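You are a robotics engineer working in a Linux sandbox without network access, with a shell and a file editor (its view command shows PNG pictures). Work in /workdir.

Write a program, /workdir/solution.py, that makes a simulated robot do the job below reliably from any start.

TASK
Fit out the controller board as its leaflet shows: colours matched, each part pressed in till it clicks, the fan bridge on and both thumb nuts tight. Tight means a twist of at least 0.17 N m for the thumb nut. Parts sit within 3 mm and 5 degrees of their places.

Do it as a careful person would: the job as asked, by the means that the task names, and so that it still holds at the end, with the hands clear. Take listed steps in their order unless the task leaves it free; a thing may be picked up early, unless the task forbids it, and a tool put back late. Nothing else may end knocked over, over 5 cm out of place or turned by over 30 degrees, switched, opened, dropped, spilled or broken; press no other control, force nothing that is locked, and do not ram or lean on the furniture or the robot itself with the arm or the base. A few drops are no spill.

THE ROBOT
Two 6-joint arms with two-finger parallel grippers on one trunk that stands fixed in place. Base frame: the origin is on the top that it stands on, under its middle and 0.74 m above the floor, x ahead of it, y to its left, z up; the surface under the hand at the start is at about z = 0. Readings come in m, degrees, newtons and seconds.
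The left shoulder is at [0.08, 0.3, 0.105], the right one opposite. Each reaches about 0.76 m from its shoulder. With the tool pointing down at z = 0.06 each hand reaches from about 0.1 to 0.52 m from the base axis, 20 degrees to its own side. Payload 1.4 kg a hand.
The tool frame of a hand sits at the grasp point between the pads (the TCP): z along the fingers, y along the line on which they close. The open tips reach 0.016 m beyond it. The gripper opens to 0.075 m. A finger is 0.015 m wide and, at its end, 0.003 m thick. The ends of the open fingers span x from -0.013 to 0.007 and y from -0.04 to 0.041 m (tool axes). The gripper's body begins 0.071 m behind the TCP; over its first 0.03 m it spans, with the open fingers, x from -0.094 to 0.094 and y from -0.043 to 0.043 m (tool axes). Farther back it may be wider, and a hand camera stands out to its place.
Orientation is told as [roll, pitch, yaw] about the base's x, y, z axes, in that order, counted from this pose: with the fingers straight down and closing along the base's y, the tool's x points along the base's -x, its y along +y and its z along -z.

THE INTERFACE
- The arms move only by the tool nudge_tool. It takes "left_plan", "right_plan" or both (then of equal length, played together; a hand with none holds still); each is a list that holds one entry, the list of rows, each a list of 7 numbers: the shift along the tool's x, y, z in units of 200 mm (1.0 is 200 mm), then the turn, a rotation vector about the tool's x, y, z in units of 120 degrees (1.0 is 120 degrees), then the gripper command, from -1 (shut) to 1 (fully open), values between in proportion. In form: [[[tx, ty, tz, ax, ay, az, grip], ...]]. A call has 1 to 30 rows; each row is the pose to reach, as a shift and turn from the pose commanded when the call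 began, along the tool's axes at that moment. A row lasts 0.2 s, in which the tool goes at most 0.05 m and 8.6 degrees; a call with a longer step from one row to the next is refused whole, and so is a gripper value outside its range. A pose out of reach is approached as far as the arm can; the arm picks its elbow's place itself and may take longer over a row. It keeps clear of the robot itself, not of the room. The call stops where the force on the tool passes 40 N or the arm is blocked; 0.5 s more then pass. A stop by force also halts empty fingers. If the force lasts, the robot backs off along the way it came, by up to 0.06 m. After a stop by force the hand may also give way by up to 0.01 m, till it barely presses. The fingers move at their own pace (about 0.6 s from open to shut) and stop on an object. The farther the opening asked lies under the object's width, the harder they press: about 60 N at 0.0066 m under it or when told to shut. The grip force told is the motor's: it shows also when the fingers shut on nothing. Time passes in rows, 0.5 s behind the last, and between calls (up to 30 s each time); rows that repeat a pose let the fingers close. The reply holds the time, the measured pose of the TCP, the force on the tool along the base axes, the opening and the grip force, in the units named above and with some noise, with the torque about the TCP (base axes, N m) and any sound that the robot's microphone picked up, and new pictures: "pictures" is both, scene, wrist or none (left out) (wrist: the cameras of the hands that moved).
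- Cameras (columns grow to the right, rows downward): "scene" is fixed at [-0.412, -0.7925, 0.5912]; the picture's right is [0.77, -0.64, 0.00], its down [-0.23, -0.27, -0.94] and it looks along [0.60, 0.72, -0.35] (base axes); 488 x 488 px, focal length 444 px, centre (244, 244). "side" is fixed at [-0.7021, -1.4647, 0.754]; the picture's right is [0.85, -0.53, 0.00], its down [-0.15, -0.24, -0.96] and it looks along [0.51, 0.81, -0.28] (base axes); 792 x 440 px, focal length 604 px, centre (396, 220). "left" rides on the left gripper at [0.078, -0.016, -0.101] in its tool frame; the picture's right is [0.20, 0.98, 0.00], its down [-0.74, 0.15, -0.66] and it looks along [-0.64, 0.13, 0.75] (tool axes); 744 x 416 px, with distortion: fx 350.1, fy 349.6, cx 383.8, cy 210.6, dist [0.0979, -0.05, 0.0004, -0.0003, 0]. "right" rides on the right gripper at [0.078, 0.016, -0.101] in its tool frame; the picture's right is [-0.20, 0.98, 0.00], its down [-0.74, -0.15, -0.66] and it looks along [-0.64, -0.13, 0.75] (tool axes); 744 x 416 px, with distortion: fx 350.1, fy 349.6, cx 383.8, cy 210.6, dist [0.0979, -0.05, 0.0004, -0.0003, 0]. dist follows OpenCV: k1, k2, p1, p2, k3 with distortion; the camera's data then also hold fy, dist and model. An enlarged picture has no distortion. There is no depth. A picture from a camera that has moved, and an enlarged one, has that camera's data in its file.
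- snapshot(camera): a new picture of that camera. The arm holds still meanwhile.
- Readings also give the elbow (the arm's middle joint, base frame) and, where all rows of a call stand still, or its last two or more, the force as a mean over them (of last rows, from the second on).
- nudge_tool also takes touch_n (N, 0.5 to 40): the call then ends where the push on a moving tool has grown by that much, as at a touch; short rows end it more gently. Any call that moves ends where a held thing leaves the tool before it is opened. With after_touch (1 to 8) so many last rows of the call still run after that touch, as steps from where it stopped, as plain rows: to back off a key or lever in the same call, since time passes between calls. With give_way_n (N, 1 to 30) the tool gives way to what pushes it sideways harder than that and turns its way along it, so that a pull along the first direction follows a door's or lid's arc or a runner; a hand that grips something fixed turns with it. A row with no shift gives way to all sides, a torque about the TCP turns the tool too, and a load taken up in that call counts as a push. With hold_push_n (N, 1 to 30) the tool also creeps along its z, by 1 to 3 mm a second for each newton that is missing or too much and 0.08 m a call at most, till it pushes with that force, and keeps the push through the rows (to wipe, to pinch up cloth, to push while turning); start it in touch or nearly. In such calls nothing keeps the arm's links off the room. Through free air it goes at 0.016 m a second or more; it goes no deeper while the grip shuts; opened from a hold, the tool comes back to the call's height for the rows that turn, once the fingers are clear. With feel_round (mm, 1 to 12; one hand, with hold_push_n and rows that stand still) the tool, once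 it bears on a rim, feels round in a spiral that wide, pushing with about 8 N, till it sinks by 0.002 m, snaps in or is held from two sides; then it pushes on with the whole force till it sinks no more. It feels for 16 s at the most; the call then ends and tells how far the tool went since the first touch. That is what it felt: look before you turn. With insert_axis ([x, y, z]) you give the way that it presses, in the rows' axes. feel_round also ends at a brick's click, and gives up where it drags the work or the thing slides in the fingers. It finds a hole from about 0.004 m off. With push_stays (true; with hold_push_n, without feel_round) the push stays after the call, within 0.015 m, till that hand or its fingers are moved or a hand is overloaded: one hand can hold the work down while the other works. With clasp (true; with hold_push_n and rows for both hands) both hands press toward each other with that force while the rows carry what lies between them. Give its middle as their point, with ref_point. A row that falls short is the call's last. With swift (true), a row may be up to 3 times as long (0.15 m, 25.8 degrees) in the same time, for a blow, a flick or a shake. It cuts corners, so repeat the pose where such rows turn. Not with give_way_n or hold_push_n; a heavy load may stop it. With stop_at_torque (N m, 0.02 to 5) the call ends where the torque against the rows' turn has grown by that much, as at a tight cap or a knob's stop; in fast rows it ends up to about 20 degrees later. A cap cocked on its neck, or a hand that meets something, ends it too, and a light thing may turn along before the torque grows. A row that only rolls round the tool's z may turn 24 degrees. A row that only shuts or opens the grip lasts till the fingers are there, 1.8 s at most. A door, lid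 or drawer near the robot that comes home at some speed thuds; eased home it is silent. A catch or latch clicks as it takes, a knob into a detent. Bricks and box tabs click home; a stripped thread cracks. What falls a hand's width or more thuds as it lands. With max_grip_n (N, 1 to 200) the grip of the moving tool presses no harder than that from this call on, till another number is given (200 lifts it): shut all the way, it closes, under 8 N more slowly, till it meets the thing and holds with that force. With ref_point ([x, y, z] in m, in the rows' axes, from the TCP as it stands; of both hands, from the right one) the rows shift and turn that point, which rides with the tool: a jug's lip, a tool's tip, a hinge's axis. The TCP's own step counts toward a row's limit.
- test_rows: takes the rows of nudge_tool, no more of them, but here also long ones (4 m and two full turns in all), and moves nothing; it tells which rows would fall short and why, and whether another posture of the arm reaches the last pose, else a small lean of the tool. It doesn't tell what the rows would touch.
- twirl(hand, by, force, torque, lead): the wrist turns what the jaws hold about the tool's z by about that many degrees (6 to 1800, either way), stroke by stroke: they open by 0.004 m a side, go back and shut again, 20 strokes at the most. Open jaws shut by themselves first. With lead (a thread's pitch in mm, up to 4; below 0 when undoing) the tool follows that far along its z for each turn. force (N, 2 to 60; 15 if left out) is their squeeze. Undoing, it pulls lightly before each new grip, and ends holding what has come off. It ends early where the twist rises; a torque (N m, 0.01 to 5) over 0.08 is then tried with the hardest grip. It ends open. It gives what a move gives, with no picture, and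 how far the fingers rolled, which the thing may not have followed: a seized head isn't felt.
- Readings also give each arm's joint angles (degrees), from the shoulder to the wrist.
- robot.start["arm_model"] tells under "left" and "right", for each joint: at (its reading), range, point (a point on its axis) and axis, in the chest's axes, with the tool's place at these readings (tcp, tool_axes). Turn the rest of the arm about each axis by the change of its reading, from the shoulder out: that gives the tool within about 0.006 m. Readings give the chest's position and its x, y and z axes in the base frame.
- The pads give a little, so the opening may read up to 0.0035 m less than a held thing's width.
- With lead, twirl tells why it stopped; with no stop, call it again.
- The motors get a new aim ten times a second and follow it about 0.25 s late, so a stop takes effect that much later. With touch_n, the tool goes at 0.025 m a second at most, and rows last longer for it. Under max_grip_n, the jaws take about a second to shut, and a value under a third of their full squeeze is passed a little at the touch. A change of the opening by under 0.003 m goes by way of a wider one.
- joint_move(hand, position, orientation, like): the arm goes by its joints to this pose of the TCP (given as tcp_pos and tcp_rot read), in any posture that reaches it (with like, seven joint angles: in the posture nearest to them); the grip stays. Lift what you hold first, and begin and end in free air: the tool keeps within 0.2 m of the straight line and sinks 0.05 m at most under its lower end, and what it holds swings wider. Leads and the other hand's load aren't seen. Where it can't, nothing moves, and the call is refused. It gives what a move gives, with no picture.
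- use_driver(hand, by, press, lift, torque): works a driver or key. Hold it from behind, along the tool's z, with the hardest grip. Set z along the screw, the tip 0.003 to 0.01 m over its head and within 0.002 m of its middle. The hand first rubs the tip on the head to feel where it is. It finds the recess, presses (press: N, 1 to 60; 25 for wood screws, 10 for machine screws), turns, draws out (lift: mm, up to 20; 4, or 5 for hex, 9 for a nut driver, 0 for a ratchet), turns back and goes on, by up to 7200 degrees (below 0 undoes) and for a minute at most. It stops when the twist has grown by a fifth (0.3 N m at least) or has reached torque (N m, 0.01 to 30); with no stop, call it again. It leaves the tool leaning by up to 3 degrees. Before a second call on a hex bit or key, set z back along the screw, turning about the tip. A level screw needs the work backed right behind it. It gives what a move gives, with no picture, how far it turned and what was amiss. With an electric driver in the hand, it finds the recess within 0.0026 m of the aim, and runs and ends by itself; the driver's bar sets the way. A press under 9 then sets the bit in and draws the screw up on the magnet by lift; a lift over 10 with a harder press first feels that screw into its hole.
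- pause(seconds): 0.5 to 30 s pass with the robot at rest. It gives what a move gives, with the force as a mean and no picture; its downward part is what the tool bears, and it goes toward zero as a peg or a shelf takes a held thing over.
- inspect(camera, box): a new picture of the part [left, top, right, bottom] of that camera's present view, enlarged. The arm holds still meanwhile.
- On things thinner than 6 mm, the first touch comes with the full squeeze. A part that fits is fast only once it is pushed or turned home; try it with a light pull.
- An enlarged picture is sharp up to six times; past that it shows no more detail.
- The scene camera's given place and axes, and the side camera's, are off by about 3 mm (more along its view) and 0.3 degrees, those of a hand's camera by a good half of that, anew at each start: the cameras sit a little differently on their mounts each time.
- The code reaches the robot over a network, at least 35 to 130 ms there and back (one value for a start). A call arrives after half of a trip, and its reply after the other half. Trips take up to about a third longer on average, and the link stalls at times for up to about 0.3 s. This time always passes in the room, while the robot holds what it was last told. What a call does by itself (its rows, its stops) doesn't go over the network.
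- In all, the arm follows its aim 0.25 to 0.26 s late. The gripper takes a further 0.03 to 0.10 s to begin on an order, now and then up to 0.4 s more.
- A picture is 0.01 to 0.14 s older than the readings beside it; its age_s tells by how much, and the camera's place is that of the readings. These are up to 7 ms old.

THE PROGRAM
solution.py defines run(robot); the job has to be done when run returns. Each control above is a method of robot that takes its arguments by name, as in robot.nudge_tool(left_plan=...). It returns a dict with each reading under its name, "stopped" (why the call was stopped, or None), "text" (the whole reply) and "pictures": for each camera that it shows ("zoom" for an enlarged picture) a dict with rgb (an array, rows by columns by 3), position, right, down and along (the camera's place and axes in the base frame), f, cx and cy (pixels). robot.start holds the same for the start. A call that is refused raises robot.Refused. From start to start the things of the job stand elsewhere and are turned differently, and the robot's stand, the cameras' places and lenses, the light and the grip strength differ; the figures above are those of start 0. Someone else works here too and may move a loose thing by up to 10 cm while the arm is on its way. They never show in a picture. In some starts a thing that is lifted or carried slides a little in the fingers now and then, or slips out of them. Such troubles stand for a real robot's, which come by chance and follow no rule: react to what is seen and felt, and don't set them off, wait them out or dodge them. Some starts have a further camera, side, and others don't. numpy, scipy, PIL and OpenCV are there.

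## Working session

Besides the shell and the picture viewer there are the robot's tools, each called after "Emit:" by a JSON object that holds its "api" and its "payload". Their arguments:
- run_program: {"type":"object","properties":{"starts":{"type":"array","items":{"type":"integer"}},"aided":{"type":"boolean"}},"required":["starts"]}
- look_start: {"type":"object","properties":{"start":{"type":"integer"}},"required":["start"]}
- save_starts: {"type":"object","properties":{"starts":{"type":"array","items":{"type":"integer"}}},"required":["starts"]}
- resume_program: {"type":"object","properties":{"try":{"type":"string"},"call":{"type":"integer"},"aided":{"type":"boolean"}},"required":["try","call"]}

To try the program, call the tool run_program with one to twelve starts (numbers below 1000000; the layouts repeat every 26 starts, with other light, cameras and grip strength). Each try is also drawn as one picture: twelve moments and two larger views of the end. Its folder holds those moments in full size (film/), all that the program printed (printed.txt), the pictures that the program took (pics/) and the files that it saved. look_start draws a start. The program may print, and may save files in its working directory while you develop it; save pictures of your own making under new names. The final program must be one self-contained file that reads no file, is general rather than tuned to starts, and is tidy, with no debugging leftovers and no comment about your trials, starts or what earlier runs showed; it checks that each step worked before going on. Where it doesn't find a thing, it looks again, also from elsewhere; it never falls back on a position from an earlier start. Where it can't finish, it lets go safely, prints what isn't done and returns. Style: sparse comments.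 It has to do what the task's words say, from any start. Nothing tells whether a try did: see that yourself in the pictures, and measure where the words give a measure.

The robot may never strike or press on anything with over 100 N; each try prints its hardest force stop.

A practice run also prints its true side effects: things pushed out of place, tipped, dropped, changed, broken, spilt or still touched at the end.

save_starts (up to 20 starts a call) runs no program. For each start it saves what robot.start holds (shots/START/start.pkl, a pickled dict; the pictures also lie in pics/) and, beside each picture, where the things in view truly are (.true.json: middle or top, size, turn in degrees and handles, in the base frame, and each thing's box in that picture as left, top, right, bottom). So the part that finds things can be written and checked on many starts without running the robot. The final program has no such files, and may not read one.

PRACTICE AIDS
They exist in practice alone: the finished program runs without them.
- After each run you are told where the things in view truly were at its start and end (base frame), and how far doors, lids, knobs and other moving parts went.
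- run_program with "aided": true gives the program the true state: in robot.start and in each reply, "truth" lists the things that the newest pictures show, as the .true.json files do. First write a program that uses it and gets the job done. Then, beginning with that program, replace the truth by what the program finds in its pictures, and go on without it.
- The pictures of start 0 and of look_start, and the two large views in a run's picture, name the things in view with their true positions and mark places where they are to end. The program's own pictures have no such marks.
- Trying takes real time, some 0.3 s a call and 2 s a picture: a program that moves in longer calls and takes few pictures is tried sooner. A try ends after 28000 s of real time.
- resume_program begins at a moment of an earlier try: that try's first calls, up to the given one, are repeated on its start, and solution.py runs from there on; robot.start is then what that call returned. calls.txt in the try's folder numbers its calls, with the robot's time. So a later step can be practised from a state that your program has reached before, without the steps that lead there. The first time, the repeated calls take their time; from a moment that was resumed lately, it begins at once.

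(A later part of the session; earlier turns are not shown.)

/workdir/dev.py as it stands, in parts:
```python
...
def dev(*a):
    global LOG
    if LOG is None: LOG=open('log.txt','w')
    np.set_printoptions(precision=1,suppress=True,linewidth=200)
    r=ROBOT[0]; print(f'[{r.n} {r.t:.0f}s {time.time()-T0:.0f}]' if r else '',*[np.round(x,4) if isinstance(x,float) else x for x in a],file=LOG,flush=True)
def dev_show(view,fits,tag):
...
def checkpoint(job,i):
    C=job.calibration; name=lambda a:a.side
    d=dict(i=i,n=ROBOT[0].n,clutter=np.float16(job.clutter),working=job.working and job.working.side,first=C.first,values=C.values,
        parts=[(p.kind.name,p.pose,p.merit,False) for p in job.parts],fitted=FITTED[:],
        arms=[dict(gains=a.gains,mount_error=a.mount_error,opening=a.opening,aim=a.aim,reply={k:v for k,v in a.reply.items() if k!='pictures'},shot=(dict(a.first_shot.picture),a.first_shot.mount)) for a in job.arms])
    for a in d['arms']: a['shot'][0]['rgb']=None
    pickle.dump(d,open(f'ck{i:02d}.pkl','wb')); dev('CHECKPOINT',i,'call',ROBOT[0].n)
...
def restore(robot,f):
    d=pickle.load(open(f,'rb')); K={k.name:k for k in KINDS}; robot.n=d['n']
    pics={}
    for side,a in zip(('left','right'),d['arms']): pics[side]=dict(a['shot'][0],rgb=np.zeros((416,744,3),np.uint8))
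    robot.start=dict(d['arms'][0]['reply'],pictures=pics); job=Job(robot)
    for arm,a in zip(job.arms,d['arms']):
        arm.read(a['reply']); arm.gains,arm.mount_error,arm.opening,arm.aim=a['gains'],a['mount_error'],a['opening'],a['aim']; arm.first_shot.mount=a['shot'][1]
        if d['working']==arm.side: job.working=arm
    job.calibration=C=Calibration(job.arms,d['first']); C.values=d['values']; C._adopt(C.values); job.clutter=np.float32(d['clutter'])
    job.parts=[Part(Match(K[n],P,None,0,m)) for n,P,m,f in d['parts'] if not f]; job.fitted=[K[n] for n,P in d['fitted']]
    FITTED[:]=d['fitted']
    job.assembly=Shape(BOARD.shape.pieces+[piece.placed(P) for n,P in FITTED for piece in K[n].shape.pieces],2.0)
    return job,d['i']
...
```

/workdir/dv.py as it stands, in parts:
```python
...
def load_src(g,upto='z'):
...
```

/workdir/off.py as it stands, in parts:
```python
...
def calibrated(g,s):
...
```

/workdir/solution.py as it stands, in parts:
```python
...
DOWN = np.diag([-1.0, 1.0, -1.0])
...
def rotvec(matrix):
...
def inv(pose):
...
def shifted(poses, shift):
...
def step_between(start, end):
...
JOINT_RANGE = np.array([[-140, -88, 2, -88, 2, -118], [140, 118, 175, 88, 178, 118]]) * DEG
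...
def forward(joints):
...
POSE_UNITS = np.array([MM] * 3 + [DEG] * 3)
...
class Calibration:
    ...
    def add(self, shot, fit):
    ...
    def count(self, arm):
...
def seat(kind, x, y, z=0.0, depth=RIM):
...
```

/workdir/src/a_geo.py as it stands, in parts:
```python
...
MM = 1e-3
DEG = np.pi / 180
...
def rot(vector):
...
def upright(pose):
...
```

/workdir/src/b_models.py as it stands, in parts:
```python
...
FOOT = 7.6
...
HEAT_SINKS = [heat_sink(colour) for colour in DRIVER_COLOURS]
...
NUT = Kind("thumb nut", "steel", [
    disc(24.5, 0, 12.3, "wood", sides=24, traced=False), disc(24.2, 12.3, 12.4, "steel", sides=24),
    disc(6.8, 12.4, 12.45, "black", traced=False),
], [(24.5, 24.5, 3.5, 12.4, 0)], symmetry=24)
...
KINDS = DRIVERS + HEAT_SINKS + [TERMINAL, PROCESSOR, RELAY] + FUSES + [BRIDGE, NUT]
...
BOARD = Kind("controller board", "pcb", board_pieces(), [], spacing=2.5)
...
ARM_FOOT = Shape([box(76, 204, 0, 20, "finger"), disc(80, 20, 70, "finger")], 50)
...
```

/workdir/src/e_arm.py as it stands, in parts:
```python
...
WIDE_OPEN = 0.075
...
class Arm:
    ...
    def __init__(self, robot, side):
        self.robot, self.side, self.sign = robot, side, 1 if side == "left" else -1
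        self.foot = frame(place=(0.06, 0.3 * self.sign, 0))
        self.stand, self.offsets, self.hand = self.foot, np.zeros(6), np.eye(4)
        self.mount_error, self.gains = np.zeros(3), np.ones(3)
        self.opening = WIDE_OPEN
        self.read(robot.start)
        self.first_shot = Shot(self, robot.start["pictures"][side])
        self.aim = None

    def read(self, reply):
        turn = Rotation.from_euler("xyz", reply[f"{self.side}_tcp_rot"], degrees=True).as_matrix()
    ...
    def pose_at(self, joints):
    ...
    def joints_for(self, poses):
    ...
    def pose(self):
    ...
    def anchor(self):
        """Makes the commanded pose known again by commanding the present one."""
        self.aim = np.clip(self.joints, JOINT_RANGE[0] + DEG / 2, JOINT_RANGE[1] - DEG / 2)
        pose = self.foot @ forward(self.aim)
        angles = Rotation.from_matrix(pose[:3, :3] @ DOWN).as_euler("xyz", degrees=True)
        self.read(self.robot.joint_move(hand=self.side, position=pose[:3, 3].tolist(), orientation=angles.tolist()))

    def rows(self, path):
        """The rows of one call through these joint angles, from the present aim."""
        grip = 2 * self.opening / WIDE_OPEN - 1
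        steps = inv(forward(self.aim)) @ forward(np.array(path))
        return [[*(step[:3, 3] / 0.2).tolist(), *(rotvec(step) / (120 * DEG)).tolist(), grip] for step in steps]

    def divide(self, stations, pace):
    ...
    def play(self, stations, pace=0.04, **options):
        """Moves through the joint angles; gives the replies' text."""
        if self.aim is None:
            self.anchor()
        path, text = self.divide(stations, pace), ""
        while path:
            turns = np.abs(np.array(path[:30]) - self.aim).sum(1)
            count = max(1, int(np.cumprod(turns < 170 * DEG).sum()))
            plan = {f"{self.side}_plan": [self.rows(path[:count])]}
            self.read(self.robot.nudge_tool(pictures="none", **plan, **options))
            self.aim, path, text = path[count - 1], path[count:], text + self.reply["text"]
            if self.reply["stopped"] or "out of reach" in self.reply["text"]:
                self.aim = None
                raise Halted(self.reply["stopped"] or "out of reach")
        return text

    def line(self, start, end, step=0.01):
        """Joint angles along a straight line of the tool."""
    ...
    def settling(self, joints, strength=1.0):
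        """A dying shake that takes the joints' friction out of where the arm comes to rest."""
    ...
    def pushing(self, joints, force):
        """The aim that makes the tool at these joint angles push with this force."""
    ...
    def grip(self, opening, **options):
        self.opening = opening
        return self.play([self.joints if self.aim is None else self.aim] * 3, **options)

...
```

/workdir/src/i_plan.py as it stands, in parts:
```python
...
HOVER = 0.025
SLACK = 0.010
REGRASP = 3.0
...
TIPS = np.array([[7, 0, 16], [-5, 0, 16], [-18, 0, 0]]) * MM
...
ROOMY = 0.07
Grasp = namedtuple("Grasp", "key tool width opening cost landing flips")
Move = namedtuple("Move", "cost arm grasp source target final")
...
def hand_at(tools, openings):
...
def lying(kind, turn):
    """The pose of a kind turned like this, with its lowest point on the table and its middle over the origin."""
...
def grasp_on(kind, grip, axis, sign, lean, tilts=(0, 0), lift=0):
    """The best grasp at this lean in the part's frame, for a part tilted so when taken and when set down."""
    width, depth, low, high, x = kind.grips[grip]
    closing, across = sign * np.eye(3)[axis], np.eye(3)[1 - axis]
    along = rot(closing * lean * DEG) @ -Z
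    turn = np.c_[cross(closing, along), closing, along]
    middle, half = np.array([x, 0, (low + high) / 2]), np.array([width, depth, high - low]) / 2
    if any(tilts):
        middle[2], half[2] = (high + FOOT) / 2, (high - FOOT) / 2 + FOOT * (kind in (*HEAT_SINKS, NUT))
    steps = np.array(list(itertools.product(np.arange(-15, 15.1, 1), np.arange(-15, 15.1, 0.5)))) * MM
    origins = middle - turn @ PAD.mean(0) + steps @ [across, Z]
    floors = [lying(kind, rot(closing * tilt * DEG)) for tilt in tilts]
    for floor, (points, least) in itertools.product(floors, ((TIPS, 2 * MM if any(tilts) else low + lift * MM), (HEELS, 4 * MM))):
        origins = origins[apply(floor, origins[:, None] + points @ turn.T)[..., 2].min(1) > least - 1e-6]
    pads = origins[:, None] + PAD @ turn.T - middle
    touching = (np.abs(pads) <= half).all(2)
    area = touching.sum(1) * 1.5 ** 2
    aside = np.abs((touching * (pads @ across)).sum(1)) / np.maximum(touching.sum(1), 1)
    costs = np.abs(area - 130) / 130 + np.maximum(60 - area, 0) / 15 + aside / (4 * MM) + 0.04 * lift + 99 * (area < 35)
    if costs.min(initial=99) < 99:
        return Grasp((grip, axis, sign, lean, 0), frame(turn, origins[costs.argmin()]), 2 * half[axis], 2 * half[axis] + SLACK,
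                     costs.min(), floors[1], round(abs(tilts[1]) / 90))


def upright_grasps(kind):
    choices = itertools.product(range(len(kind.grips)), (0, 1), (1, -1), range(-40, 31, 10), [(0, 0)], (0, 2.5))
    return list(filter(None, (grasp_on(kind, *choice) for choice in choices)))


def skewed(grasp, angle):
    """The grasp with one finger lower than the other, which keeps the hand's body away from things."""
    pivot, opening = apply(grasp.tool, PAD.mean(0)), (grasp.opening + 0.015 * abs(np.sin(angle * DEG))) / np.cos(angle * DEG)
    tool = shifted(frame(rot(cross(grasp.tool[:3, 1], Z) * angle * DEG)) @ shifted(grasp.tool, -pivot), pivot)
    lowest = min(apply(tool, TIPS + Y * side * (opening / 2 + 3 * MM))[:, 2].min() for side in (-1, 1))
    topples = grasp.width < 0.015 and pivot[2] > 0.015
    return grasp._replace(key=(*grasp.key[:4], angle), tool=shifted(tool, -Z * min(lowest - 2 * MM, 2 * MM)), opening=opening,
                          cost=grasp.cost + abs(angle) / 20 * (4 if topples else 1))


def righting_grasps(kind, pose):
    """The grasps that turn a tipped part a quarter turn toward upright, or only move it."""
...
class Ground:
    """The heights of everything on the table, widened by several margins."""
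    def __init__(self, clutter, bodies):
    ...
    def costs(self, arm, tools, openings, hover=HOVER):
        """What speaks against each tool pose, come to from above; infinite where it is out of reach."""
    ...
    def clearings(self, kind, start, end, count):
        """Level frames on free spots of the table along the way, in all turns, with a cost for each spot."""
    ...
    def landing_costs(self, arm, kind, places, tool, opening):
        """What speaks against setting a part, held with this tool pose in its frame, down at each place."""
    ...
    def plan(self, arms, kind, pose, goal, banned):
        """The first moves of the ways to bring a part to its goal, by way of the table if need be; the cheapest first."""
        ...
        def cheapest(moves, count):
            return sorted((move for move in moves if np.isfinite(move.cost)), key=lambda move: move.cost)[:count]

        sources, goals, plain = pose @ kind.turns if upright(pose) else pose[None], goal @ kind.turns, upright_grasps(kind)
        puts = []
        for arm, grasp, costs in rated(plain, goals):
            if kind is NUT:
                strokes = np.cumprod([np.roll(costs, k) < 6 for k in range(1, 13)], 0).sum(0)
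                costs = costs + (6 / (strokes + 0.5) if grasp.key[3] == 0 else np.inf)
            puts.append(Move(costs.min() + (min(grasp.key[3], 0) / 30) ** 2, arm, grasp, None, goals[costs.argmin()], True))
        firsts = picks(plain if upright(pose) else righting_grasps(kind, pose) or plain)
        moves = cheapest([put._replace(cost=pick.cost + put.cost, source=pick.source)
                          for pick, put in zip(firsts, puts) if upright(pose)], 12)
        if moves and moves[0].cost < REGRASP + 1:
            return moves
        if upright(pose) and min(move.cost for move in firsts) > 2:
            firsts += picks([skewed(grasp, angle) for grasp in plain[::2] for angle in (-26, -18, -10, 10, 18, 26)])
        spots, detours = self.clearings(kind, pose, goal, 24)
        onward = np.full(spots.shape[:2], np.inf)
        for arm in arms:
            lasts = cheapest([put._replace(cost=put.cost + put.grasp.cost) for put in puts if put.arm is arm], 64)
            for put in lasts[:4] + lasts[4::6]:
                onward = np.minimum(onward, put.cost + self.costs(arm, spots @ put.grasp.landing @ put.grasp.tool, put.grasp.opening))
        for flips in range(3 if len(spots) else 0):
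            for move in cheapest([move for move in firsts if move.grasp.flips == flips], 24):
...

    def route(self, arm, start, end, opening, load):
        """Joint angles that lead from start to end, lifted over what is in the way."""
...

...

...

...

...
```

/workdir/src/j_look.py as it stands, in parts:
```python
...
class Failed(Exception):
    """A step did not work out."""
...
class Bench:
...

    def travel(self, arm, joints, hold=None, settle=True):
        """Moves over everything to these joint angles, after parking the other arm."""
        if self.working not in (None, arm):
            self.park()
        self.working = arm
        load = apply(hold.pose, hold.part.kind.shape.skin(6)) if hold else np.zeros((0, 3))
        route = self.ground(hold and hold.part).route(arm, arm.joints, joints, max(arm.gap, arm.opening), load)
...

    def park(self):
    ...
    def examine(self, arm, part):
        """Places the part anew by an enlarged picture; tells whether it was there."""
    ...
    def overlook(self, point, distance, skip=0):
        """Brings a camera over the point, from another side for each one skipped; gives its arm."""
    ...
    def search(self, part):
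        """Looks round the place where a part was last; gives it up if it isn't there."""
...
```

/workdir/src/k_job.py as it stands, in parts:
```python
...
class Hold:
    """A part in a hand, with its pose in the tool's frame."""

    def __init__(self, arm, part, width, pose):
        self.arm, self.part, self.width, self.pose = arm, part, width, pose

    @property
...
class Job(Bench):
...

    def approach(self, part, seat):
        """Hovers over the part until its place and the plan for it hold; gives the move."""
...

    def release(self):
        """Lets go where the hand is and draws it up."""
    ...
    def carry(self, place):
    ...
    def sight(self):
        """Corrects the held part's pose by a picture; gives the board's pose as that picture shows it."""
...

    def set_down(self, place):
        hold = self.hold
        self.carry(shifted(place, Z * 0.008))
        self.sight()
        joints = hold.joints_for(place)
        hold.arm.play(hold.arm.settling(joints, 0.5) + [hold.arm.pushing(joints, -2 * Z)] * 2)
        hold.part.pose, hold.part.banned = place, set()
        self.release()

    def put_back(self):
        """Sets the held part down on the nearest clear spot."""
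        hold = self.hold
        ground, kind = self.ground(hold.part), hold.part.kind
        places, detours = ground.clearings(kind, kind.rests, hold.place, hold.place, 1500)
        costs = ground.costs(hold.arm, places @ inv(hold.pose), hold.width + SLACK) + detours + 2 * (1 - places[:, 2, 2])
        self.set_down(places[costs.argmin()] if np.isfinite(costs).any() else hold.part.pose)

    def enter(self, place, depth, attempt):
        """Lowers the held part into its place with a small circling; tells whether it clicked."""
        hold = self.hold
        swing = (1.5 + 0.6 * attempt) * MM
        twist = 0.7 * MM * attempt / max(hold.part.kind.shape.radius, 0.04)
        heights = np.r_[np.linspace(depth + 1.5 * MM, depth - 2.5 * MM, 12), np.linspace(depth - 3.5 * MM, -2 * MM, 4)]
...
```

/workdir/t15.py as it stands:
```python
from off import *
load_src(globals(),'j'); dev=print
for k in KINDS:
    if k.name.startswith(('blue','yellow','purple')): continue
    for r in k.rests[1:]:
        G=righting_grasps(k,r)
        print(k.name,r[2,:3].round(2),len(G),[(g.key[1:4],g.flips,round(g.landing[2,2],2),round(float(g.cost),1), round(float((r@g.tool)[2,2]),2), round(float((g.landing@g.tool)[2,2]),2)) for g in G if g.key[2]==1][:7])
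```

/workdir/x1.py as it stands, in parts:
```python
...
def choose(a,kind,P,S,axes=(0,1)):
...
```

```bash
cd /workdir && python - <<'E'
import re
s=open('src/i_plan.py').read()
old='''    middle, half = np.array([x, 0, (low + high) / 2]), np.array([width, depth, high - low]) / 2
    if any(tilts):
        middle[2], half[2] = (high + FOOT) / 2, (high - FOOT) / 2 + FOOT * (kind in (*HEAT_SINKS, NUT))
'''
new='''    bottom = low if not any(tilts) else 0 if kind in (*HEAT_SINKS, NUT) else FOOT * MM
    middle, half = np.array([x, 0, (bottom + high) / 2]), np.array([width, depth, high - bottom]) / 2
'''
assert old in s
open('src/i_plan.py','w').write(s.replace(old,new))
E
sed -i 's/round(g.landing\[2,2\],2)/round(float(g.landing[2,2]),2)/; s/\[:7\]/[::3][:6]/' t15.py; python t15.py
```

```text
red driver module [-0. -1.  0.] 23 [((0, 1, 45), 0, 0.97, 0.2, -0.71, -0.87), ((0, 1, 50), 1, 0.0, 0.1, -0.77, -0.77), ((0, 1, 80), 1, 0.0, 0.0, -0.98, -0.98), ((0, 1, 110), 1, 0.0, 0.0, -0.94, -0.94)]
red driver module [-1.  0.  0.] 23 [((1, 1, -65), 0, 0.97, 0.0, -0.91, -0.64), ((1, 1, -50), 0, 0.97, 1.9, -0.77, -0.82), ((1, 1, -110), 1, 0.0, 0.3, -0.94, -0.94), ((1, 1, -80), 1, 0.0, 0.1, -0.98, -0.98)]
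red driver module [1. 0. 0.] 23 [((1, 1, 45), 0, 0.97, 0.8, -0.71, -0.87), ((1, 1, 50), 1, 0.0, 0.8, -0.77, -0.77), ((1, 1, 80), 1, 0.0, 0.2, -0.98, -0.98), ((1, 1, 110), 1, 0.0, 0.2, -0.94, -0.94)]
red driver module [0. 1. 0.] 23 [((0, 1, -65), 0, 0.97, 0.0, -0.91, -0.64), ((0, 1, -50), 0, 0.97, 1.2, -0.77, -0.82), ((0, 1, -110), 1, 0.0, 0.1, -0.94, -0.94), ((0, 1, -80), 1, 0.0, 0.0, -0.98, -0.98)]
red driver module [0.   0.95 0.31] 31 [((0, 1, -65), 0, 0.97, 0.0, -0.99, -0.64), ((0, 1, -50), 0, 0.97, 0.1, -0.93, -0.82), ((0, 1, -35), 0, 0.97, 0.1, -0.8, -0.94), ((0, 1, -100), 1, 0.34, 0.1, -0.88, -0.87), ((0, 1, -70), 1, 0.34, 0.0, -1.0, -1.0), ((0, 1, -40), 1, 0.34, 0.0, -0.85, -0.87)]
red driver module [-0.  0. -1.] 52 [((0, 1, 135), 1, -0.17, 0.2, -0.71, -0.82), ((0, 1, -155), 1, -0.17, 5.1, -0.91, -0.57), ((0, 1, 140), 2, -1.0, 0.2, -0.77, -0.77), ((0, 1, 170), 2, -1.0, 0.1, -0.98, -0.98), ((0, 1, 200), 2, -1.0, 0.1, -0.94, -0.94), ((1, 1, 140), 1, -0.17, 1.9, -0.77, -0.77)]
red driver module [-0.   -0.95  0.31] 31 [((0, 1, 25), 0, 0.97, 0.1, -0.68, -0.98), ((0, 1, 40), 0, 0.97, 0.1, -0.85, -0.91), ((0, 1, 55), 0, 0.97, 0.0, -0.96, -0.77), ((0, 1, 50), 1, 0.34, 0.0, -0.93, -0.94), ((0, 1, 80), 1, 0.34, 0.0, -0.99, -0.98)]
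red heat sink [1. 0. 0.] 22 [((1, 1, 45), 0, 0.97, 0.9, -0.71, -0.87), ((1, 1, 50), 1, 0.0, 0.9, -0.77, -0.77), ((1, 1, 80), 1, 0.0, 0.4, -0.98, -0.98), ((1, 1, 110), 1, 0.0, 0.5, -0.94, -0.94)]
red heat sink [-0.  0. -1.] 44 [((0, 1, 135), 1, -0.17, 0.2, -0.71, -0.82), ((0, 1, 140), 2, -1.0, 0.1, -0.77, -0.77), ((0, 1, 170), 2, -1.0, 0.1, -0.98, -0.98), ((0, 1, 200), 2, -1.0, 0.0, -0.94, -0.94), ((1, 1, -150), 1, -0.17, 1.9, -0.87, -0.64), ((1, 1, -210), 2, -1.0, 0.0, -0.87, -0.87)]
red heat sink [0. 1. 0.] 22 [((0, 1, -65), 0, 0.97, 0.9, -0.91, -0.64), ((0, 1, -130), 1, 0.0, 0.9, -0.77, -0.77), ((0, 1, -100), 1, 0.0, 0.4, -0.98, -0.98), ((0, 1, -70), 1, 0.0, 0.5, -0.94, -0.94)]
terminal block [-0.01  0.02 -1.  ] 46 [((0, 1, 135), 1, -0.17, 0.6, -0.69, -0.82), ((0, 1, -220), 2, -1.0, 0.3, -0.75, -0.77), ((0, 1, -190), 2, -1.0, 0.1, -0.98, -0.98), ((0, 1, -160), 2, -1.0, 0.1, -0.95, -0.94), ((1, 1, 140), 1, -0.17, 1.9, -0.76, -0.77), ((1, 1, -220), 2, -1.0, 0.3, -0.76, -0.77)]
terminal block [-0. -1.  0.] 22 [((0, 1, 45), 0, 0.97, 0.9, -0.71, -0.87), ((0, 1, 50), 1, 0.0, 0.9, -0.77, -0.77), ((0, 1, 80), 1, 0.0, 0.6, -0.98, -0.98), ((0, 1, 110), 1, 0.0, 0.5, -0.94, -0.94)]
terminal block [1. 0. 0.] 23 [((1, 1, 45), 0, 0.97, 0.8, -0.71, -0.87), ((1, 1, 50), 1, 0.0, 0.8, -0.77, -0.77), ((1, 1, 80), 1, 0.0, 0.1, -0.98, -0.98), ((1, 1, 110), 1, 0.0, 0.2, -0.94, -0.94)]
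terminal block [-1.  0.  0.] 23 [((1, 1, -65), 0, 0.97, 0.1, -0.91, -0.64), ((1, 1, -50), 0, 0.97, 1.7, -0.77, -0.82), ((1, 1, -110), 1, 0.0, 0.3, -0.94, -0.94), ((1, 1, -80), 1, 0.0, 0.1, -0.98, -0.98)]
terminal block [0.   1.   0.05] 24 [((0, 1, -65), 0, 0.97, 0.4, -0.92, -0.64), ((0, 1, -50), 0, 0.97, 0.5, -0.8, -0.82), ((0, 1, -105), 1, 0.09, 0.6, -0.95, -0.94), ((0, 1, -75), 1, 0.09, 0.3, -0.98, -0.98)]
processor module [-0. -1.  0.] 23 [((0, 1, 45), 0, 0.97, 0.6, -0.71, -0.87), ((0, 1, 50), 1, 0.0, 0.6, -0.77, -0.77), ((0, 1, 80), 1, 0.0, 0.1, -0.98, -0.98), ((0, 1, 110), 1, 0.0, 0.2, -0.94, -0.94)]
processor module [1.   0.   0.02] 24 [((1, 1, 45), 0, 0.97, 0.1, -0.72, -0.87), ((1, 1, 60), 0, 0.97, 6.1, -0.87, -0.71), ((1, 1, 70), 1, 0.0, 0.0, -0.95, -0.94), ((1, 1, 100), 1, 0.0, 0.1, -0.98, -0.98)]
processor module [-0.   -0.93  0.37] 31 [((0, 1, 25), 0, 0.97, 0.3, -0.73, -0.98), ((0, 1, 40), 0, 0.97, 0.2, -0.88, -0.91), ((0, 1, 55), 0, 0.97, 0.8, -0.97, -0.77), ((0, 1, 50), 1, 0.34, 0.3, -0.95, -0.94), ((0, 1, 80), 1, 0.34, 0.0, -0.98, -0.98)]
processor module [-1.  0.  0.] 24 [((1, 1, -65), 0, 0.97, 0.1, -0.91, -0.64), ((1, 1, -50), 0, 0.97, 0.1, -0.77, -0.82), ((1, 1, -110), 1, 0.0, 0.0, -0.94, -0.94), ((1, 1, -80), 1, 0.0, 0.1, -0.98, -0.98)]
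processor module [0. 1. 0.] 23 [((0, 1, -65), 0, 0.97, 0.4, -0.91, -0.64), ((0, 1, -50), 0, 0.97, 2.1, -0.77, -0.82), ((0, 1, -110), 1, 0.0, 0.5, -0.94, -0.94), ((0, 1, -80), 1, 0.0, 0.1, -0.98, -0.98)]
processor module [0.   0.93 0.37] 31 [((0, 1, -65), 0, 0.97, 0.4, -1.0, -0.64), ((0, 1, -50), 0, 0.97, 0.1, -0.95, -0.82), ((0, 1, -35), 0, 0.97, 0.0, -0.83, -0.94), ((0, 1, -100), 1, 0.34, 0.1, -0.85, -0.87), ((0, 1, -70), 1, 0.34, 0.0, -1.0, -1.0), ((0, 1, -40), 1, 0.34, 0.0, -0.88, -0.87)]
processor module [-0.01  0.   -1.  ] 52 [((0, 1, 135), 1, -0.17, 0.4, -0.71, -0.82), ((0, 1, -145), 1, -0.17, 0.5, -0.82, -0.71), ((0, 1, 160), 2, -1.0, 0.4, -0.94, -0.94), ((0, 1, 190), 2, -1.0, 0.1, -0.98, -0.98), ((1, 1, 135), 1, -0.17, 0.4, -0.7, -0.82), ((1, 1, -155), 1, -0.17, 1.3, -0.91, -0.57)]
relay [ 0.    0.01 -1.  ] 56 [((0, 1, 135), 1, -0.17, 0.1, -0.7, -0.82), ((0, 1, -150), 1, -0.17, 0.7, -0.87, -0.64), ((0, 1, -220), 2, -1.0, 0.1, -0.76, -0.77), ((0, 1, -190), 2, -1.0, 0.1, -0.98, -0.98), ((0, 1, -160), 2, -1.0, 0.1, -0.94, -0.94), ((1, 1, 140), 1, -0.17, 1.0, -0.77, -0.77)]
relay [-0. -1.  0.] 25 [((0, 1, 45), 0, 0.97, 0.5, -0.71, -0.87), ((0, 1, 60), 0, 0.97, 1.0, -0.87, -0.71), ((0, 1, 70), 1, 0.0, 0.1, -0.94, -0.94), ((0, 1, 100), 1, 0.0, 0.0, -0.98, -0.98)]
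relay [1. 0. 0.] 25 [((1, 1, 45), 0, 0.97, 0.5, -0.71, -0.87), ((1, 1, 60), 0, 0.97, 1.0, -0.87, -0.71), ((1, 1, 70), 1, 0.0, 0.1, -0.94, -0.94), ((1, 1, 100), 1, 0.0, 0.0, -0.98, -0.98)]
relay [0. 1. 0.] 25 [((0, 1, -70), 0, 0.97, 0.1, -0.94, -0.57), ((0, 1, -55), 0, 0.97, 0.1, -0.82, -0.77), ((0, 1, -120), 1, 0.0, 0.3, -0.87, -0.87), ((0, 1, -90), 1, 0.0, 0.1, -1.0, -1.0), ((0, 1, -60), 1, 0.0, 0.0, -0.87, -0.87)]
relay [-1.  0.  0.] 25 [((1, 1, -70), 0, 0.97, 0.1, -0.94, -0.57), ((1, 1, -55), 0, 0.97, 0.1, -0.82, -0.77), ((1, 1, -120), 1, 0.0, 0.3, -0.87, -0.87), ((1, 1, -90), 1, 0.0, 0.1, -1.0, -1.0), ((1, 1, -60), 1, 0.0, 0.0, -0.87, -0.87)]
red fuse [-1.  0.  0.] 15 [((1, 1, -55), 0, 1.0, 1.0, -0.82, -0.64), ((1, 1, -100), 1, 0.0, 1.0, -0.98, -0.98), ((1, 1, -70), 1, 0.0, 1.1, -0.94, -0.94)]
red fuse [0. 1. 0.] 25 [((0, 1, -70), 0, 0.97, 0.3, -0.94, -0.57), ((0, 1, -55), 0, 0.97, 0.1, -0.82, -0.77), ((0, 1, -120), 1, 0.0, 0.0, -0.87, -0.87), ((0, 1, -90), 1, 0.0, 0.1, -1.0, -1.0), ((0, 1, -60), 1, 0.0, 0.0, -0.87, -0.87)]
red fuse [-0.   -0.01 -1.  ] 50 [((0, 1, 135), 1, -0.17, 0.1, -0.71, -0.82), ((0, 1, -150), 1, -0.17, 0.6, -0.86, -0.64), ((0, 1, 140), 2, -1.0, 0.1, -0.77, -0.77), ((0, 1, 170), 2, -1.0, 0.1, -0.99, -0.98), ((0, 1, 200), 2, -1.0, 0.1, -0.94, -0.94), ((1, 1, -145), 1, -0.17, 0.7, -0.82, -0.71)]
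thumb nut [-0.01  0.   -1.  ] 48 [((0, 1, 135), 1, -0.17, 0.3, -0.71, -0.82), ((0, 1, -145), 1, -0.17, 0.2, -0.82, -0.71), ((0, 1, -200), 2, -1.0, 0.3, -0.94, -0.94), ((0, 1, -170), 2, -1.0, 0.0, -0.98, -0.98), ((1, 1, 135), 1, -0.17, 0.3, -0.7, -0.82), ((1, 1, -145), 1, -0.17, 0.2, -0.82, -0.71)]
thumb nut [-0.92  0.38 -0.  ] 23 [((1, 1, -65), 0, 0.97, 1.1, -0.84, -0.64), ((1, 1, -50), 0, 0.97, 1.7, -0.71, -0.82), ((1, 1, -110), 1, 0.0, 0.1, -0.87, -0.94), ((1, 1, -80), 1, 0.0, 0.1, -0.91, -0.98)]
```

```bash
cd /workdir && time python t12.py 0 5 14 15 19
```

```text
0  yellow driver module [0.51, 0.18] 1.0 cost 3.9 False left (0, 1, -1, -10, 0) clear 205 1 s
0    yellow driver module [0.36, 0.1] 1.0 cost 0.4 True right (0, 1, -1, 10, 0) clear 208 0 s
0  red fuse [0.31, -0.25] 0.0 cost 16.0 False right (0, 1, -1, 90, 0) clear 103 2 s
0    red fuse [0.37, -0.29] 0.0 cost 15.7 False right (0, 1, -1, 90, 0) clear 225 1 s
0      red fuse [0.37, -0.29] 0.0 cost 15.7 False right (0, 1, -1, 90, 0) clear 225 1 s
0        red fuse [0.37, -0.29] 0.0 cost 15.7 False right (0, 1, -1, 90, 0) clear 225 1 s
5  purple heat sink [0.15, 0.26] 1.0 cost 5.4 True left (0, 0, 1, 0, 0) clear 38 2 s
5  terminal block [0.56, -0.16] -1.0 cost 24.7 False right (0, 0, -1, 135, 0) clear 264 1 s
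5    terminal block [0.19, 0.02] 0.05 cost 4.4 False right (0, 0, 1, -65, 0) clear 151 2 s
5      terminal block [0.17, 0.06] 1.0 cost 0.1 True right (0, 1, -1, 0, 0) clear 91 0 s
14  purple driver module [0.12, 0.38] 1.0 cost 5.5 False left (0, 0, -1, 0, -26) clear 63 2 s
14    purple driver module [0.19, 0.48] 1.0 cost 0.3 True left (0, 1, 1, 0, 0) clear 97 0 s
14  red heat sink [0.12, 0.31] 1.0 cost 15.6 False left (0, 0, 1, 30, -18) clear 36 2 s
14    red heat sink [0.2, 0.48] 1.0 cost 0.1 True left (0, 0, 1, 0, 0) clear 138 0 s
14  terminal block [0.49, 0.05] -1.0 cost 18.5 False left (0, 1, -1, 140, 0) clear 254 1 s
14    terminal block [0.26, 0.13] 0.0 cost 15.1 False left (0, 1, 1, -90, 0) clear 169 1 s
14      terminal block [0.26, 0.13] 0.0 cost 4.6 False left (0, 1, 1, -65, 0) clear 127 1 s
14        terminal block [0.27, 0.13] 1.0 cost 0.1 True left (0, 1, 1, 0, 0) clear 137 0 s
15  terminal block [0.39, -0.08] -1.0 cost 16.7 False right (0, 0, -1, 135, 0) clear 219 2 s
15    terminal block [0.19, -0.05] 0.05 cost 5.7 False left (0, 0, 1, -65, 0) clear 47 2 s
15      terminal block [0.18, -0.05] 1.0 cost 0.1 True left (0, 1, 1, 0, 0) clear 92 0 s
19  red driver module [0.45, 0.21] 1.0 cost 3.8 False left (0, 1, -1, 0, 0) clear 206 1 s
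19    red driver module [0.34, 0.11] 1.0 cost 0.5 True left (0, 1, 1, -10, 0) clear 239 0 s
19  terminal block [0.12, -0.35] 1.0 cost 5.6 False right (0, 0, 1, 20, 26) clear 61 1 s
19    terminal block [0.28, -0.27] 1.0 cost 0.1 True right (0, 1, -1, 0, 0) clear 95 0 s
real	0m44.912s
user	0m53.033s
sys	0m0.480s
```

```bash
cd /workdir && cat > t16.py <<'E'
from off import *
import sys
load_src(globals(),'j'); dev=print
INV=pickle.load(open('v/inv13.pkl','rb')); K={k.name:k for k in KINDS}
s=0
arms,shots,B=calibrated(globals(),s); U,clutter=INV[s]; U=[[K[n],P] for n,P in U]
u=[u for u in U if u[0].name=='red fuse'][0]; k=u[0]
G=Ground(clutter,[(BOARD.shape,B)]+[(ARM_FOOT,a.foot) for a in arms]+[(v[0].shape,v[1]) for v in U if v is not u])
print(u[1].round(3))
spots,det=G.clearings(k,u[1],B,24)
for g in righting_grasps(k,u[1]):
    if g.flips==0:
        for a in arms:
            T=u[1]@g.tool
            print(g.key,a.side,round(g.cost,1),G.costs(a,T,g.opening).round(1),(a.joints_for(T)/DEG).round(0),np.sort(G.landing_costs(a,k,spots@g.landing,g.tool,g.opening).ravel())[:3], hand_at(T[None],g.opening)[...,2].min().round(4))
E
python t16.py
```

```text
[[-0.   -0.18 -0.98  0.31]
 [ 0.   -0.98  0.18 -0.25]
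 [-1.   -0.    0.    0.01]
 [ 0.    0.    0.    1.  ]]
(0, 1, 1, -55, 0) left 1.0 inf [-77.  68.  36.  64.  58. 117.] [0.75 0.75 0.75] 0.0025
(0, 1, 1, -55, 0) right 1.0 inf [  39.  -32.  167.   18.  114. -141.] [0.75 0.75 0.75] 0.0025
```

```bash
cd /workdir && python - <<'E'
s=open('src/i_plan.py').read()
def rep(old,new):
    global s
    assert old in s, old
    s=s.replace(old,new)
rep('"key tool width opening cost landing flips"','"key tool width opening cost landing rest"')
rep('(TIPS, 2 * MM if any(tilts) else low + lift * MM)','(TIPS, 1.3 * MM if any(tilts) else low + lift * MM)')
rep('99 * (area < 35)','99 * (area < 28)')
rep('costs.min(), floors[1], round(abs(tilts[1]) / 90))','costs.min(), floors[1], lying(kind, rot(closing * 90 * round(tilts[1] / 90) * DEG)))')
rep('''def upright_grasps(kind):''','''def flips(pose):
    """How many quarter turns the part is from upright."""
    return 1 - round(pose[2, 2])


def upright_grasps(kind):''')
old=s[s.index('        spots, detours = self.clearings(kind, pose, goal, 24)'):s.index('    def route(self')]
new='''        lasts = []
        for arm in arms:
            ranked = cheapest([put._replace(cost=put.cost + put.grasp.cost) for put in puts if put.arm is arm], 64)
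            lasts += ranked[:4] + ranked[4::6]
        spots, detours = self.clearings(kind, pose, goal, 24)
        onward = {}
        for left in range(3 if len(spots) else 0):
            for move in cheapest([move for move in firsts if flips(move.grasp.rest) == left], 24):
                rest, places = move.grasp.rest, spots @ move.grasp.landing
                key = tuple(rest[2].round(3))
                if key not in onward:
                    nexts = [Move(2 * REGRASP * left + grasp.cost, arm, grasp, None, None, False)
                             for grasp in righting_grasps(kind, rest) if flips(grasp.rest) < left for arm in arms] if left else lasts
                    onward[key] = functools.reduce(np.minimum, (
                        then.cost + self.costs(then.arm, spots @ rest @ then.grasp.tool, then.grasp.opening) for then in nexts), np.inf)
                costs = self.landing_costs(move.arm, kind, places, move.grasp.tool, move.grasp.opening) + detours + onward[key]
                moves.append(move._replace(cost=move.cost + costs.min() + REGRASP, target=places.reshape(-1, 4, 4)[costs.argmin()]))
        return cheapest(moves, 30)

'''
rep(old,new)
open('src/i_plan.py','w').write(s)
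E
time python t12.py 0 5 14 15; sed -i 's/g.flips==0/flips(g.rest)==0/' t16.py; python t16.py
```

```text
0  yellow driver module [0.51, 0.18] 1.0 cost 3.9 False left (0, 1, -1, -10, 0) clear 205 1 s
0    yellow driver module [0.36, 0.1] 1.0 cost 0.4 True right (0, 1, -1, 10, 0) clear 208 0 s
0  red fuse [0.31, -0.25] 0.0 cost 6.9 False right (0, 1, -1, 45, 0) clear 63 1 s
0    red fuse [0.17, -0.11] 1.0 cost 0.1 True right (0, 0, 1, 0, 0) clear 92 0 s
5  purple heat sink [0.15, 0.26] 1.0 cost 5.4 True left (0, 0, 1, 0, 0) clear 38 1 s
5  terminal block [0.56, -0.16] -1.0 cost 17.1 False right (0, 1, 1, -200, 0) clear 224 2 s
5    terminal block [0.41, -0.07] -1.0 cost 10.6 False left (0, 1, 1, -145, 0) clear 235 3 s
5      terminal block [0.16, 0.06] 0.0 cost 4.1 False right (0, 1, 1, -65, 0) clear 136 2 s
5        terminal block [0.17, 0.06] 1.0 cost 0.1 True right (0, 0, -1, 0, 0) clear 102 0 s
14  purple driver module [0.12, 0.38] 1.0 cost 5.5 False left (0, 0, -1, 0, -26) clear 63 1 s
14    purple driver module [0.19, 0.48] 1.0 cost 0.3 True left (0, 1, 1, 0, 0) clear 97 0 s
14  red heat sink [0.12, 0.31] 1.0 cost 15.6 False left (0, 0, 1, 30, -18) clear 36 1 s
14    red heat sink [0.2, 0.48] 1.0 cost 0.1 True left (0, 0, 1, 0, 0) clear 138 0 s
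14  terminal block [0.49, 0.05] -1.0 cost 13.1 False left (0, 1, -1, 140, 0) clear 254 2 s
14    terminal block [0.46, 0.41] 0.0 cost 4.0 False left (0, 1, 1, -65, 0) clear 210 1 s
14      terminal block [0.46, 0.42] 1.0 cost 0.1 True left (0, 1, -1, 0, 0) clear 235 0 s
15  terminal block [0.39, -0.08] -1.0 cost 11.4 False right (0, 0, -1, 135, 0) clear 219 3 s
15    terminal block [0.14, -0.1] 0.05 cost 4.2 False left (0, 0, 1, -60, 0) clear 104 2 s
15      terminal block [0.18, -0.06] 1.0 cost 0.1 True left (0, 1, 1, 0, 0) clear 93 0 s
[[-0.   -0.18 -0.98  0.31]
 [ 0.   -0.98  0.18 -0.25]
 [-1.   -0.    0.    0.01]
 [ 0.    0.    0.    1.  ]]
(0, 1, 1, -55, 0) left 1.0 inf [-77.  68.  36.  64.  58. 117.] [0.75 0.75 0.75] 0.0025
(0, 1, 1, -55, 0) right 1.0 inf [  39.  -32.  167.   18.  114. -141.] [0.75 0.75 0.75] 0.0025
(0, 1, -1, 45, 0) left 2.1 inf [-73.  75.  14.  70.  51. -55.] [0.53 0.62 0.85] 0.0028
(0, 1, -1, 45, 0) right 2.1 1.5 [ 28. -32. 160.  12. 114.  25.] [0.49 0.49 0.49] 0.0028
real	0m37.066s
user	0m43.474s
sys	0m0.431s
```

```bash
cd /workdir && python - <<'E'
def edit(f,pairs):
    s=open(f).read()
    for old,new in pairs:
        assert s.count(old)==1, (s.count(old),old)
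        s=s.replace(old,new)
    open(f,'w').write(s)
edit('src/e_arm.py',[
('''        self.aim = None

    def read''','''        self.aim, self.adrift = self.joints, True

    def read'''),
('''        self.aim = np.clip(self.joints, JOINT_RANGE[0] + DEG / 2, JOINT_RANGE[1] - DEG / 2)
        pose = self.foot @ forward(self.aim)
        angles = Rotation.from_matrix(pose[:3, :3] @ DOWN).as_euler("xyz", degrees=True)
        self.read(self.robot.joint_move(hand=self.side, position=pose[:3, 3].tolist(), orientation=angles.tolist()))
''','''        if self.adrift:
            self.aim = np.clip(self.joints, JOINT_RANGE[0] + DEG / 2, JOINT_RANGE[1] - DEG / 2)
            pose = self.foot @ forward(self.aim)
            angles = Rotation.from_matrix(pose[:3, :3] @ DOWN).as_euler("xyz", degrees=True)
            with contextlib.suppress(self.robot.Refused):
                self.read(self.robot.joint_move(hand=self.side, position=pose[:3, 3].tolist(), orientation=angles.tolist(),
                                                like=list(self.reply[f"{self.side}_joint angles"])))
                self.adrift = False
'''),
('''    def rows(self, path):
        """The rows of one call through these joint angles, from the present aim."""
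        grip = 2 * self.opening / WIDE_OPEN - 1
        steps = inv(forward(self.aim)) @ forward(np.array(path))
        return [[*(step[:3, 3] / 0.2).tolist(), *(rotvec(step) / (120 * DEG)).tolist(), grip] for step in steps]
''','''    def plan(self, path):
        """The rows of one call through these joint angles, from the present aim."""
        grip = 2 * self.opening / WIDE_OPEN - 1
        steps = inv(forward(self.aim)) @ forward(np.array(path))
        rows = [[*(step[:3, 3] / 0.2).tolist(), *(rotvec(step) / (120 * DEG)).tolist(), grip] for step in steps]
        return {f"{self.side}_plan": [rows]}

    def allows(self, stations):
        """Tells whether the robot finds these joint angles clear of itself, as read and as they truly are."""
        self.anchor()
        path = np.array(stations)[np.unique(np.linspace(0, len(stations) - 1, 30).astype(int))]
        try:
            return all("fall short" not in self.robot.test_rows(**self.plan(path + offsets))["text"]
                       for offsets in (0, np.clip(self.offsets, JOINT_RANGE[0] - path, JOINT_RANGE[1] - path)))
        except self.robot.Refused:
            return False
'''),
('''        if self.aim is None:
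            self.anchor()
        path, text''','''        self.anchor()
        path, text'''),
('''            plan = {f"{self.side}_plan": [self.rows(path[:count])]}
            self.read(self.robot.nudge_tool(pictures="none", **plan, **options))
''','''            self.read(self.robot.nudge_tool(pictures="none", **self.plan(path[:count]), **options))
'''),
('''                self.aim = None
                raise''','''                self.adrift = True
                raise'''),
('[self.joints if self.aim is None else self.aim]','[self.joints if self.adrift else self.aim]'),
])
edit('src/j_look.py',[
('''    def travel(self, arm, joints, hold=None, settle=True):
        """Moves over everything to these joint angles, after parking the other arm."""
        if self.working not in (None, arm):
            self.park()
        self.working = arm
''','''    def call_up(self, arm):
        """Parks the other arm, so that this one can work."""
        if self.working is not arm:
            self.park()
        self.working = arm

    def travel(self, arm, joints, hold=None, settle=True):
        """Moves over everything to these joint angles."""
        self.call_up(arm)
'''),
])
s=open('src/k_job.py').read()
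a=s.index('    def approach(self'); b=s.index('    def release(self)')
c=s.index('    def set_down(self'); d=s.index('    def enter(self')
edit('src/k_job.py',[
('''    def __init__(self, arm, part, width, pose):
        self.arm, self.part, self.width, self.pose = arm, part, width, pose
''','''    def __init__(self, arm, part, grasp, pose):
        self.arm, self.part, self.grasp, self.pose, self.width = arm, part, grasp, pose, grasp.width
'''),
(s[a:b],'''    def choose(self, part, seat):
        """The cheapest next move for the part that keeps the robot clear of itself."""
        ground = self.ground(part)
        for move in ground.plan(self.arms, part.kind, part.pose, self.board @ seat.pose, part.banned):
            arm, tools = move.arm, np.array([move.source, move.target]) @ move.grasp.tool
            self.call_up(arm)
            arm.opening = move.grasp.opening
            if all(arm.allows(ground.route(arm, arm.joints, above, arm.opening) + [joints])
                   for above, joints in zip(arm.joints_for(shifted(tools, Z * HOVER)), arm.joints_for(tools))):
                return move
            dev("  refused", arm.side, move.grasp.key, round(move.cost, 1))  #dev
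        part.merit = 0
        raise Failed("there is no way to grasp it")

    def approach(self, part, seat):
        """Hovers over the part until its place and the plan for it hold; gives the move."""
        present = part.merit > 0.6 and upright(part.pose) or self.examine(self.overlook(part.middle, 0.08), part)
        for _ in range(4):
            if not present:
                self.search(part)
                raise Failed("it is not where it was")
            move = self.choose(part, seat)
            dev("plan", part.kind.name, move.arm.side, move.grasp.key, "final", move.final, "cost", round(move.cost, 1))  #dev
            arm, part.pose = move.arm, move.source
            with self.trying(part, move):
                self.travel(arm, arm.joints_for(shifted(part.pose @ move.grasp.tool, Z * HOVER)))
            present = self.examine(arm, part)
            change = step_between(move.source, part.pose)
            near = np.linalg.norm(change[:3]) < 0.006 and np.linalg.norm(change[3:]) < 12 * DEG
            if present and near and self.ground(part).costs(arm, part.pose @ move.grasp.tool, arm.opening) < move.cost + 3:
                return move
        raise Failed("its place stays unclear")

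    @contextlib.contextmanager
    def trying(self, part, move):
        """Rules a grasp out if it goes wrong."""
        try:
            yield
        except (Failed, Halted):
            part.banned.add((move.arm, move.grasp.key))
            raise

    def pick(self, part, move):
        arm, grasp = move.arm, move.grasp
        tool = part.pose @ grasp.tool
        above = arm.joints_for(shifted(tool, Z * HOVER))
        with self.trying(part, move):
            arm.play([above] + arm.line(arm.pose_at(above), shifted(tool, Z * 0.003)) + arm.settling(arm.joints_for(tool), 0.7))
            miss = step_between(tool, arm.pose)  #dev
            if np.linalg.norm(arm.pose[:3, 3] - tool[:3, 3]) > 0.005:
                raise Failed("the fingers met something")
            arm.grip(0)
            dev("picked", miss / POSE_UNITS, "gap", arm.gap, "w", grasp.width)  #dev
            if not grasp.width - 0.004 < arm.gap < grasp.opening - SLACK + 0.002:
                raise Failed("the grasp missed")
        shift = (arm.pose[:3, 3] - tool[:3, 3]) @ tool[:3, :3] * [1, 0, 1]
        self.hold = Hold(arm, part, grasp, shifted(inv(grasp.tool), -shift))
        arm.play(arm.line(tool, shifted(tool, Z * HOVER)))

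'''),
(s[c:d],'''    def set_down(self, place):
        hold = self.hold
        plain = upright(hold.part.pose) and not hold.grasp.key.skew
        self.carry(shifted(place, Z * 0.008))
        if not hold.grasp.key.skew:
            self.sight()
        joints = hold.joints_for(place)
        hold.arm.play(hold.arm.settling(joints, 0.5) + [hold.arm.pushing(joints, -2 * Z)] * 2)
        hold.part.pose, hold.part.banned = place @ inv(hold.grasp.landing) @ hold.grasp.rest, set()
        hold.part.merit *= plain
        self.release()

    def put_back(self):
        """Sets the held part down on the nearest clear spot."""
        hold = self.hold
        ground, kind = self.ground(hold.part), hold.part.kind
        spots, detours = ground.clearings(kind, hold.place, hold.place, 24)
        places = spots @ hold.grasp.landing
        costs = ground.landing_costs(hold.arm, kind, places, inv(hold.pose), hold.grasp.opening) + detours
        self.set_down(places.reshape(-1, 4, 4)[costs.argmin()] if np.isfinite(costs).any() else hold.part.pose)

'''),
])
edit('src/i_plan.py',[
('Grasp = namedtuple(','Key = namedtuple("Key", "grip axis sign lean skew")\nGrasp = namedtuple('),
('Grasp((grip, axis, sign, lean, 0),','Grasp(Key(grip, axis, sign, lean, 0),'),
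('key=(*grasp.key[:4], angle)','key=grasp.key._replace(skew=angle)'),
('if grasp.key[3] == 0 else','if grasp.key.lean == 0 else'),
('min(grasp.key[3], 0)','min(grasp.key.lean, 0)'),
('def route(self, arm, start, end, opening, load):','def route(self, arm, start, end, opening, load=np.zeros((0, 3))):'),
])
s=open('dev.py').read()
s=s.replace("aim=a.aim,","aim=a.aim,adrift=a.adrift,").replace("arm.first_shot.mount=a['shot'][1]","arm.first_shot.mount=a['shot'][1]; arm.adrift=a.get('adrift',False)")
s=s.replace("*[np.round(x,4) if isinstance(x,float) else x for x in a]","*[np.round(x,4) if isinstance(x,float) else tuple(x) if isinstance(x,Key) else x for x in a]")
open('dev.py','w').write(s)
E
cat > edit.py <<'E'
def edit(f,*pairs):
    s=open(f).read()
    for old,new in pairs:
        assert s.count(old)==1, (s.count(old),old)
        s=s.replace(old,new)
    open(f,'w').write(s)
def between(f,a,b):
    s=open(f).read(); i=s.index(a); return s[i:s.index(b,i) if b else None]
E
echo "ONLY=None" > opt.py; python build.py dev.py opt.py; python -m pyflakes solution.py 2>&1 | head; python -c "import ast;ast.parse(open('solution.py').read())"; python - <<'E'
import pickle
d=pickle.load(open('/workdir/shots/0/start.pkl','rb')); print([k for k in d], d['left_joint angles'] if 'left_joint angles' in d else None)
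E
```

```text
1929 lines
python3.13: No module named pyflakes
['stopped', 'text', 't', 'left_tcp_pos', 'left_tcp_rot', 'left_ft_force', 'left_wrist_torque', 'left_finger_gap', 'left_grip_force', 'left_joint angles', 'left_elbow', 'right_tcp_pos', 'right_tcp_rot', 'right_ft_force', 'right_wrist_torque', 'right_finger_gap', 'right_grip_force', 'right_joint angles', 'right_elbow', 'chest position', 'chest axes', 'pictures', 'arm_model'] [0.5, 25.4, 0.0, 75.8, 80.7, 89.6, 0.5]
```

Emit:
{"api": "run_program", "payload": {"starts": [28]}}

```text
start 28: the program ran to its end; ended at 2013 s after 1692 calls; force stops 0; side effects: none; picture: runs/021_start28/film.png
truly, at the start (base frame, m): fan bridge middle [0.466, -0.027, 0.007], turned -89.0 degrees; red driver module middle [0.175, -0.002, 0.011], turned -17.0 degrees; red heat sink middle [0.413, 0.105, 0.009], turned -54.0 degrees; blue driver module middle [0.212, 0.091, 0.011], turned -121.0 degrees; blue heat sink middle [0.349, 0.121, 0.009], turned 37.0 degrees; yellow driver module middle [0.204, -0.061, 0.011], turned -26.0 degrees; yellow heat sink middle [0.312, 0.09, 0.009], turned -166.0 degrees; purple driver module middle [0.387, 0.175, 0.011], turned -99.0 degrees; purple heat sink middle [0.154, -0.112, 0.009], turned -73.0 degrees; terminal block middle [0.413, -0.179, 0.011], turned -69.0 degrees; terminal block middle [0.231, -0.212, 0.011], turned -105.0 degrees; terminal block middle [0.107, -0.12, 0.011], turned 111.0 degrees; terminal block middle [0.398, -0.288, 0.011], turned 37.0 degrees; processor module middle [0.41, 0.049, 0.01], turned -103.0 degrees; relay middle [0.447, 0.175, 0.016], turned -144.0 degrees; red fuse middle [0.221, -0.379, 0.015], turned -113.0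 degrees
truly, at the end (base frame, m): fan bridge middle [0.366, -0.101, 0.057], turned -90.0 degrees; red driver module middle [0.367, -0.031, 0.023], turned -90.0 degrees; red heat sink middle [0.372, -0.031, 0.039], turned -90.0 degrees; blue driver module middle [0.367, -0.077, 0.023], turned -90.0 degrees; blue heat sink middle [0.372, -0.077, 0.039], turned 90.0 degrees; yellow driver module middle [0.367, -0.123, 0.023], turned -90.0 degrees; yellow heat sink middle [0.372, -0.123, 0.04], turned -90.0 degrees; purple driver module middle [0.367, -0.169, 0.023], turned -90.0 degrees; purple heat sink middle [0.372, -0.169, 0.039], turned -90.0 degrees; terminal block middle [0.413, -0.179, 0.011], turned -69.0 degrees; terminal block middle [0.231, -0.212, 0.011], turned -105.0 degrees; terminal block middle [0.271, -0.169, 0.023], turned -89.0 degrees; terminal block middle [0.398, -0.288, 0.011], turned 37.0 degrees; processor module middle [0.315, -0.034, 0.022], turned -90.0 degrees; relay middle [0.315, -0.096, 0.028], turned -90.0 degrees; red fuse middle [0.307, -0.125, 0.02], turned 90.0 degrees
Not done: terminal block there is no way to grasp it
Not done: terminal block there is no way to grasp it
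Not done: terminal block there is no way to grasp it
```

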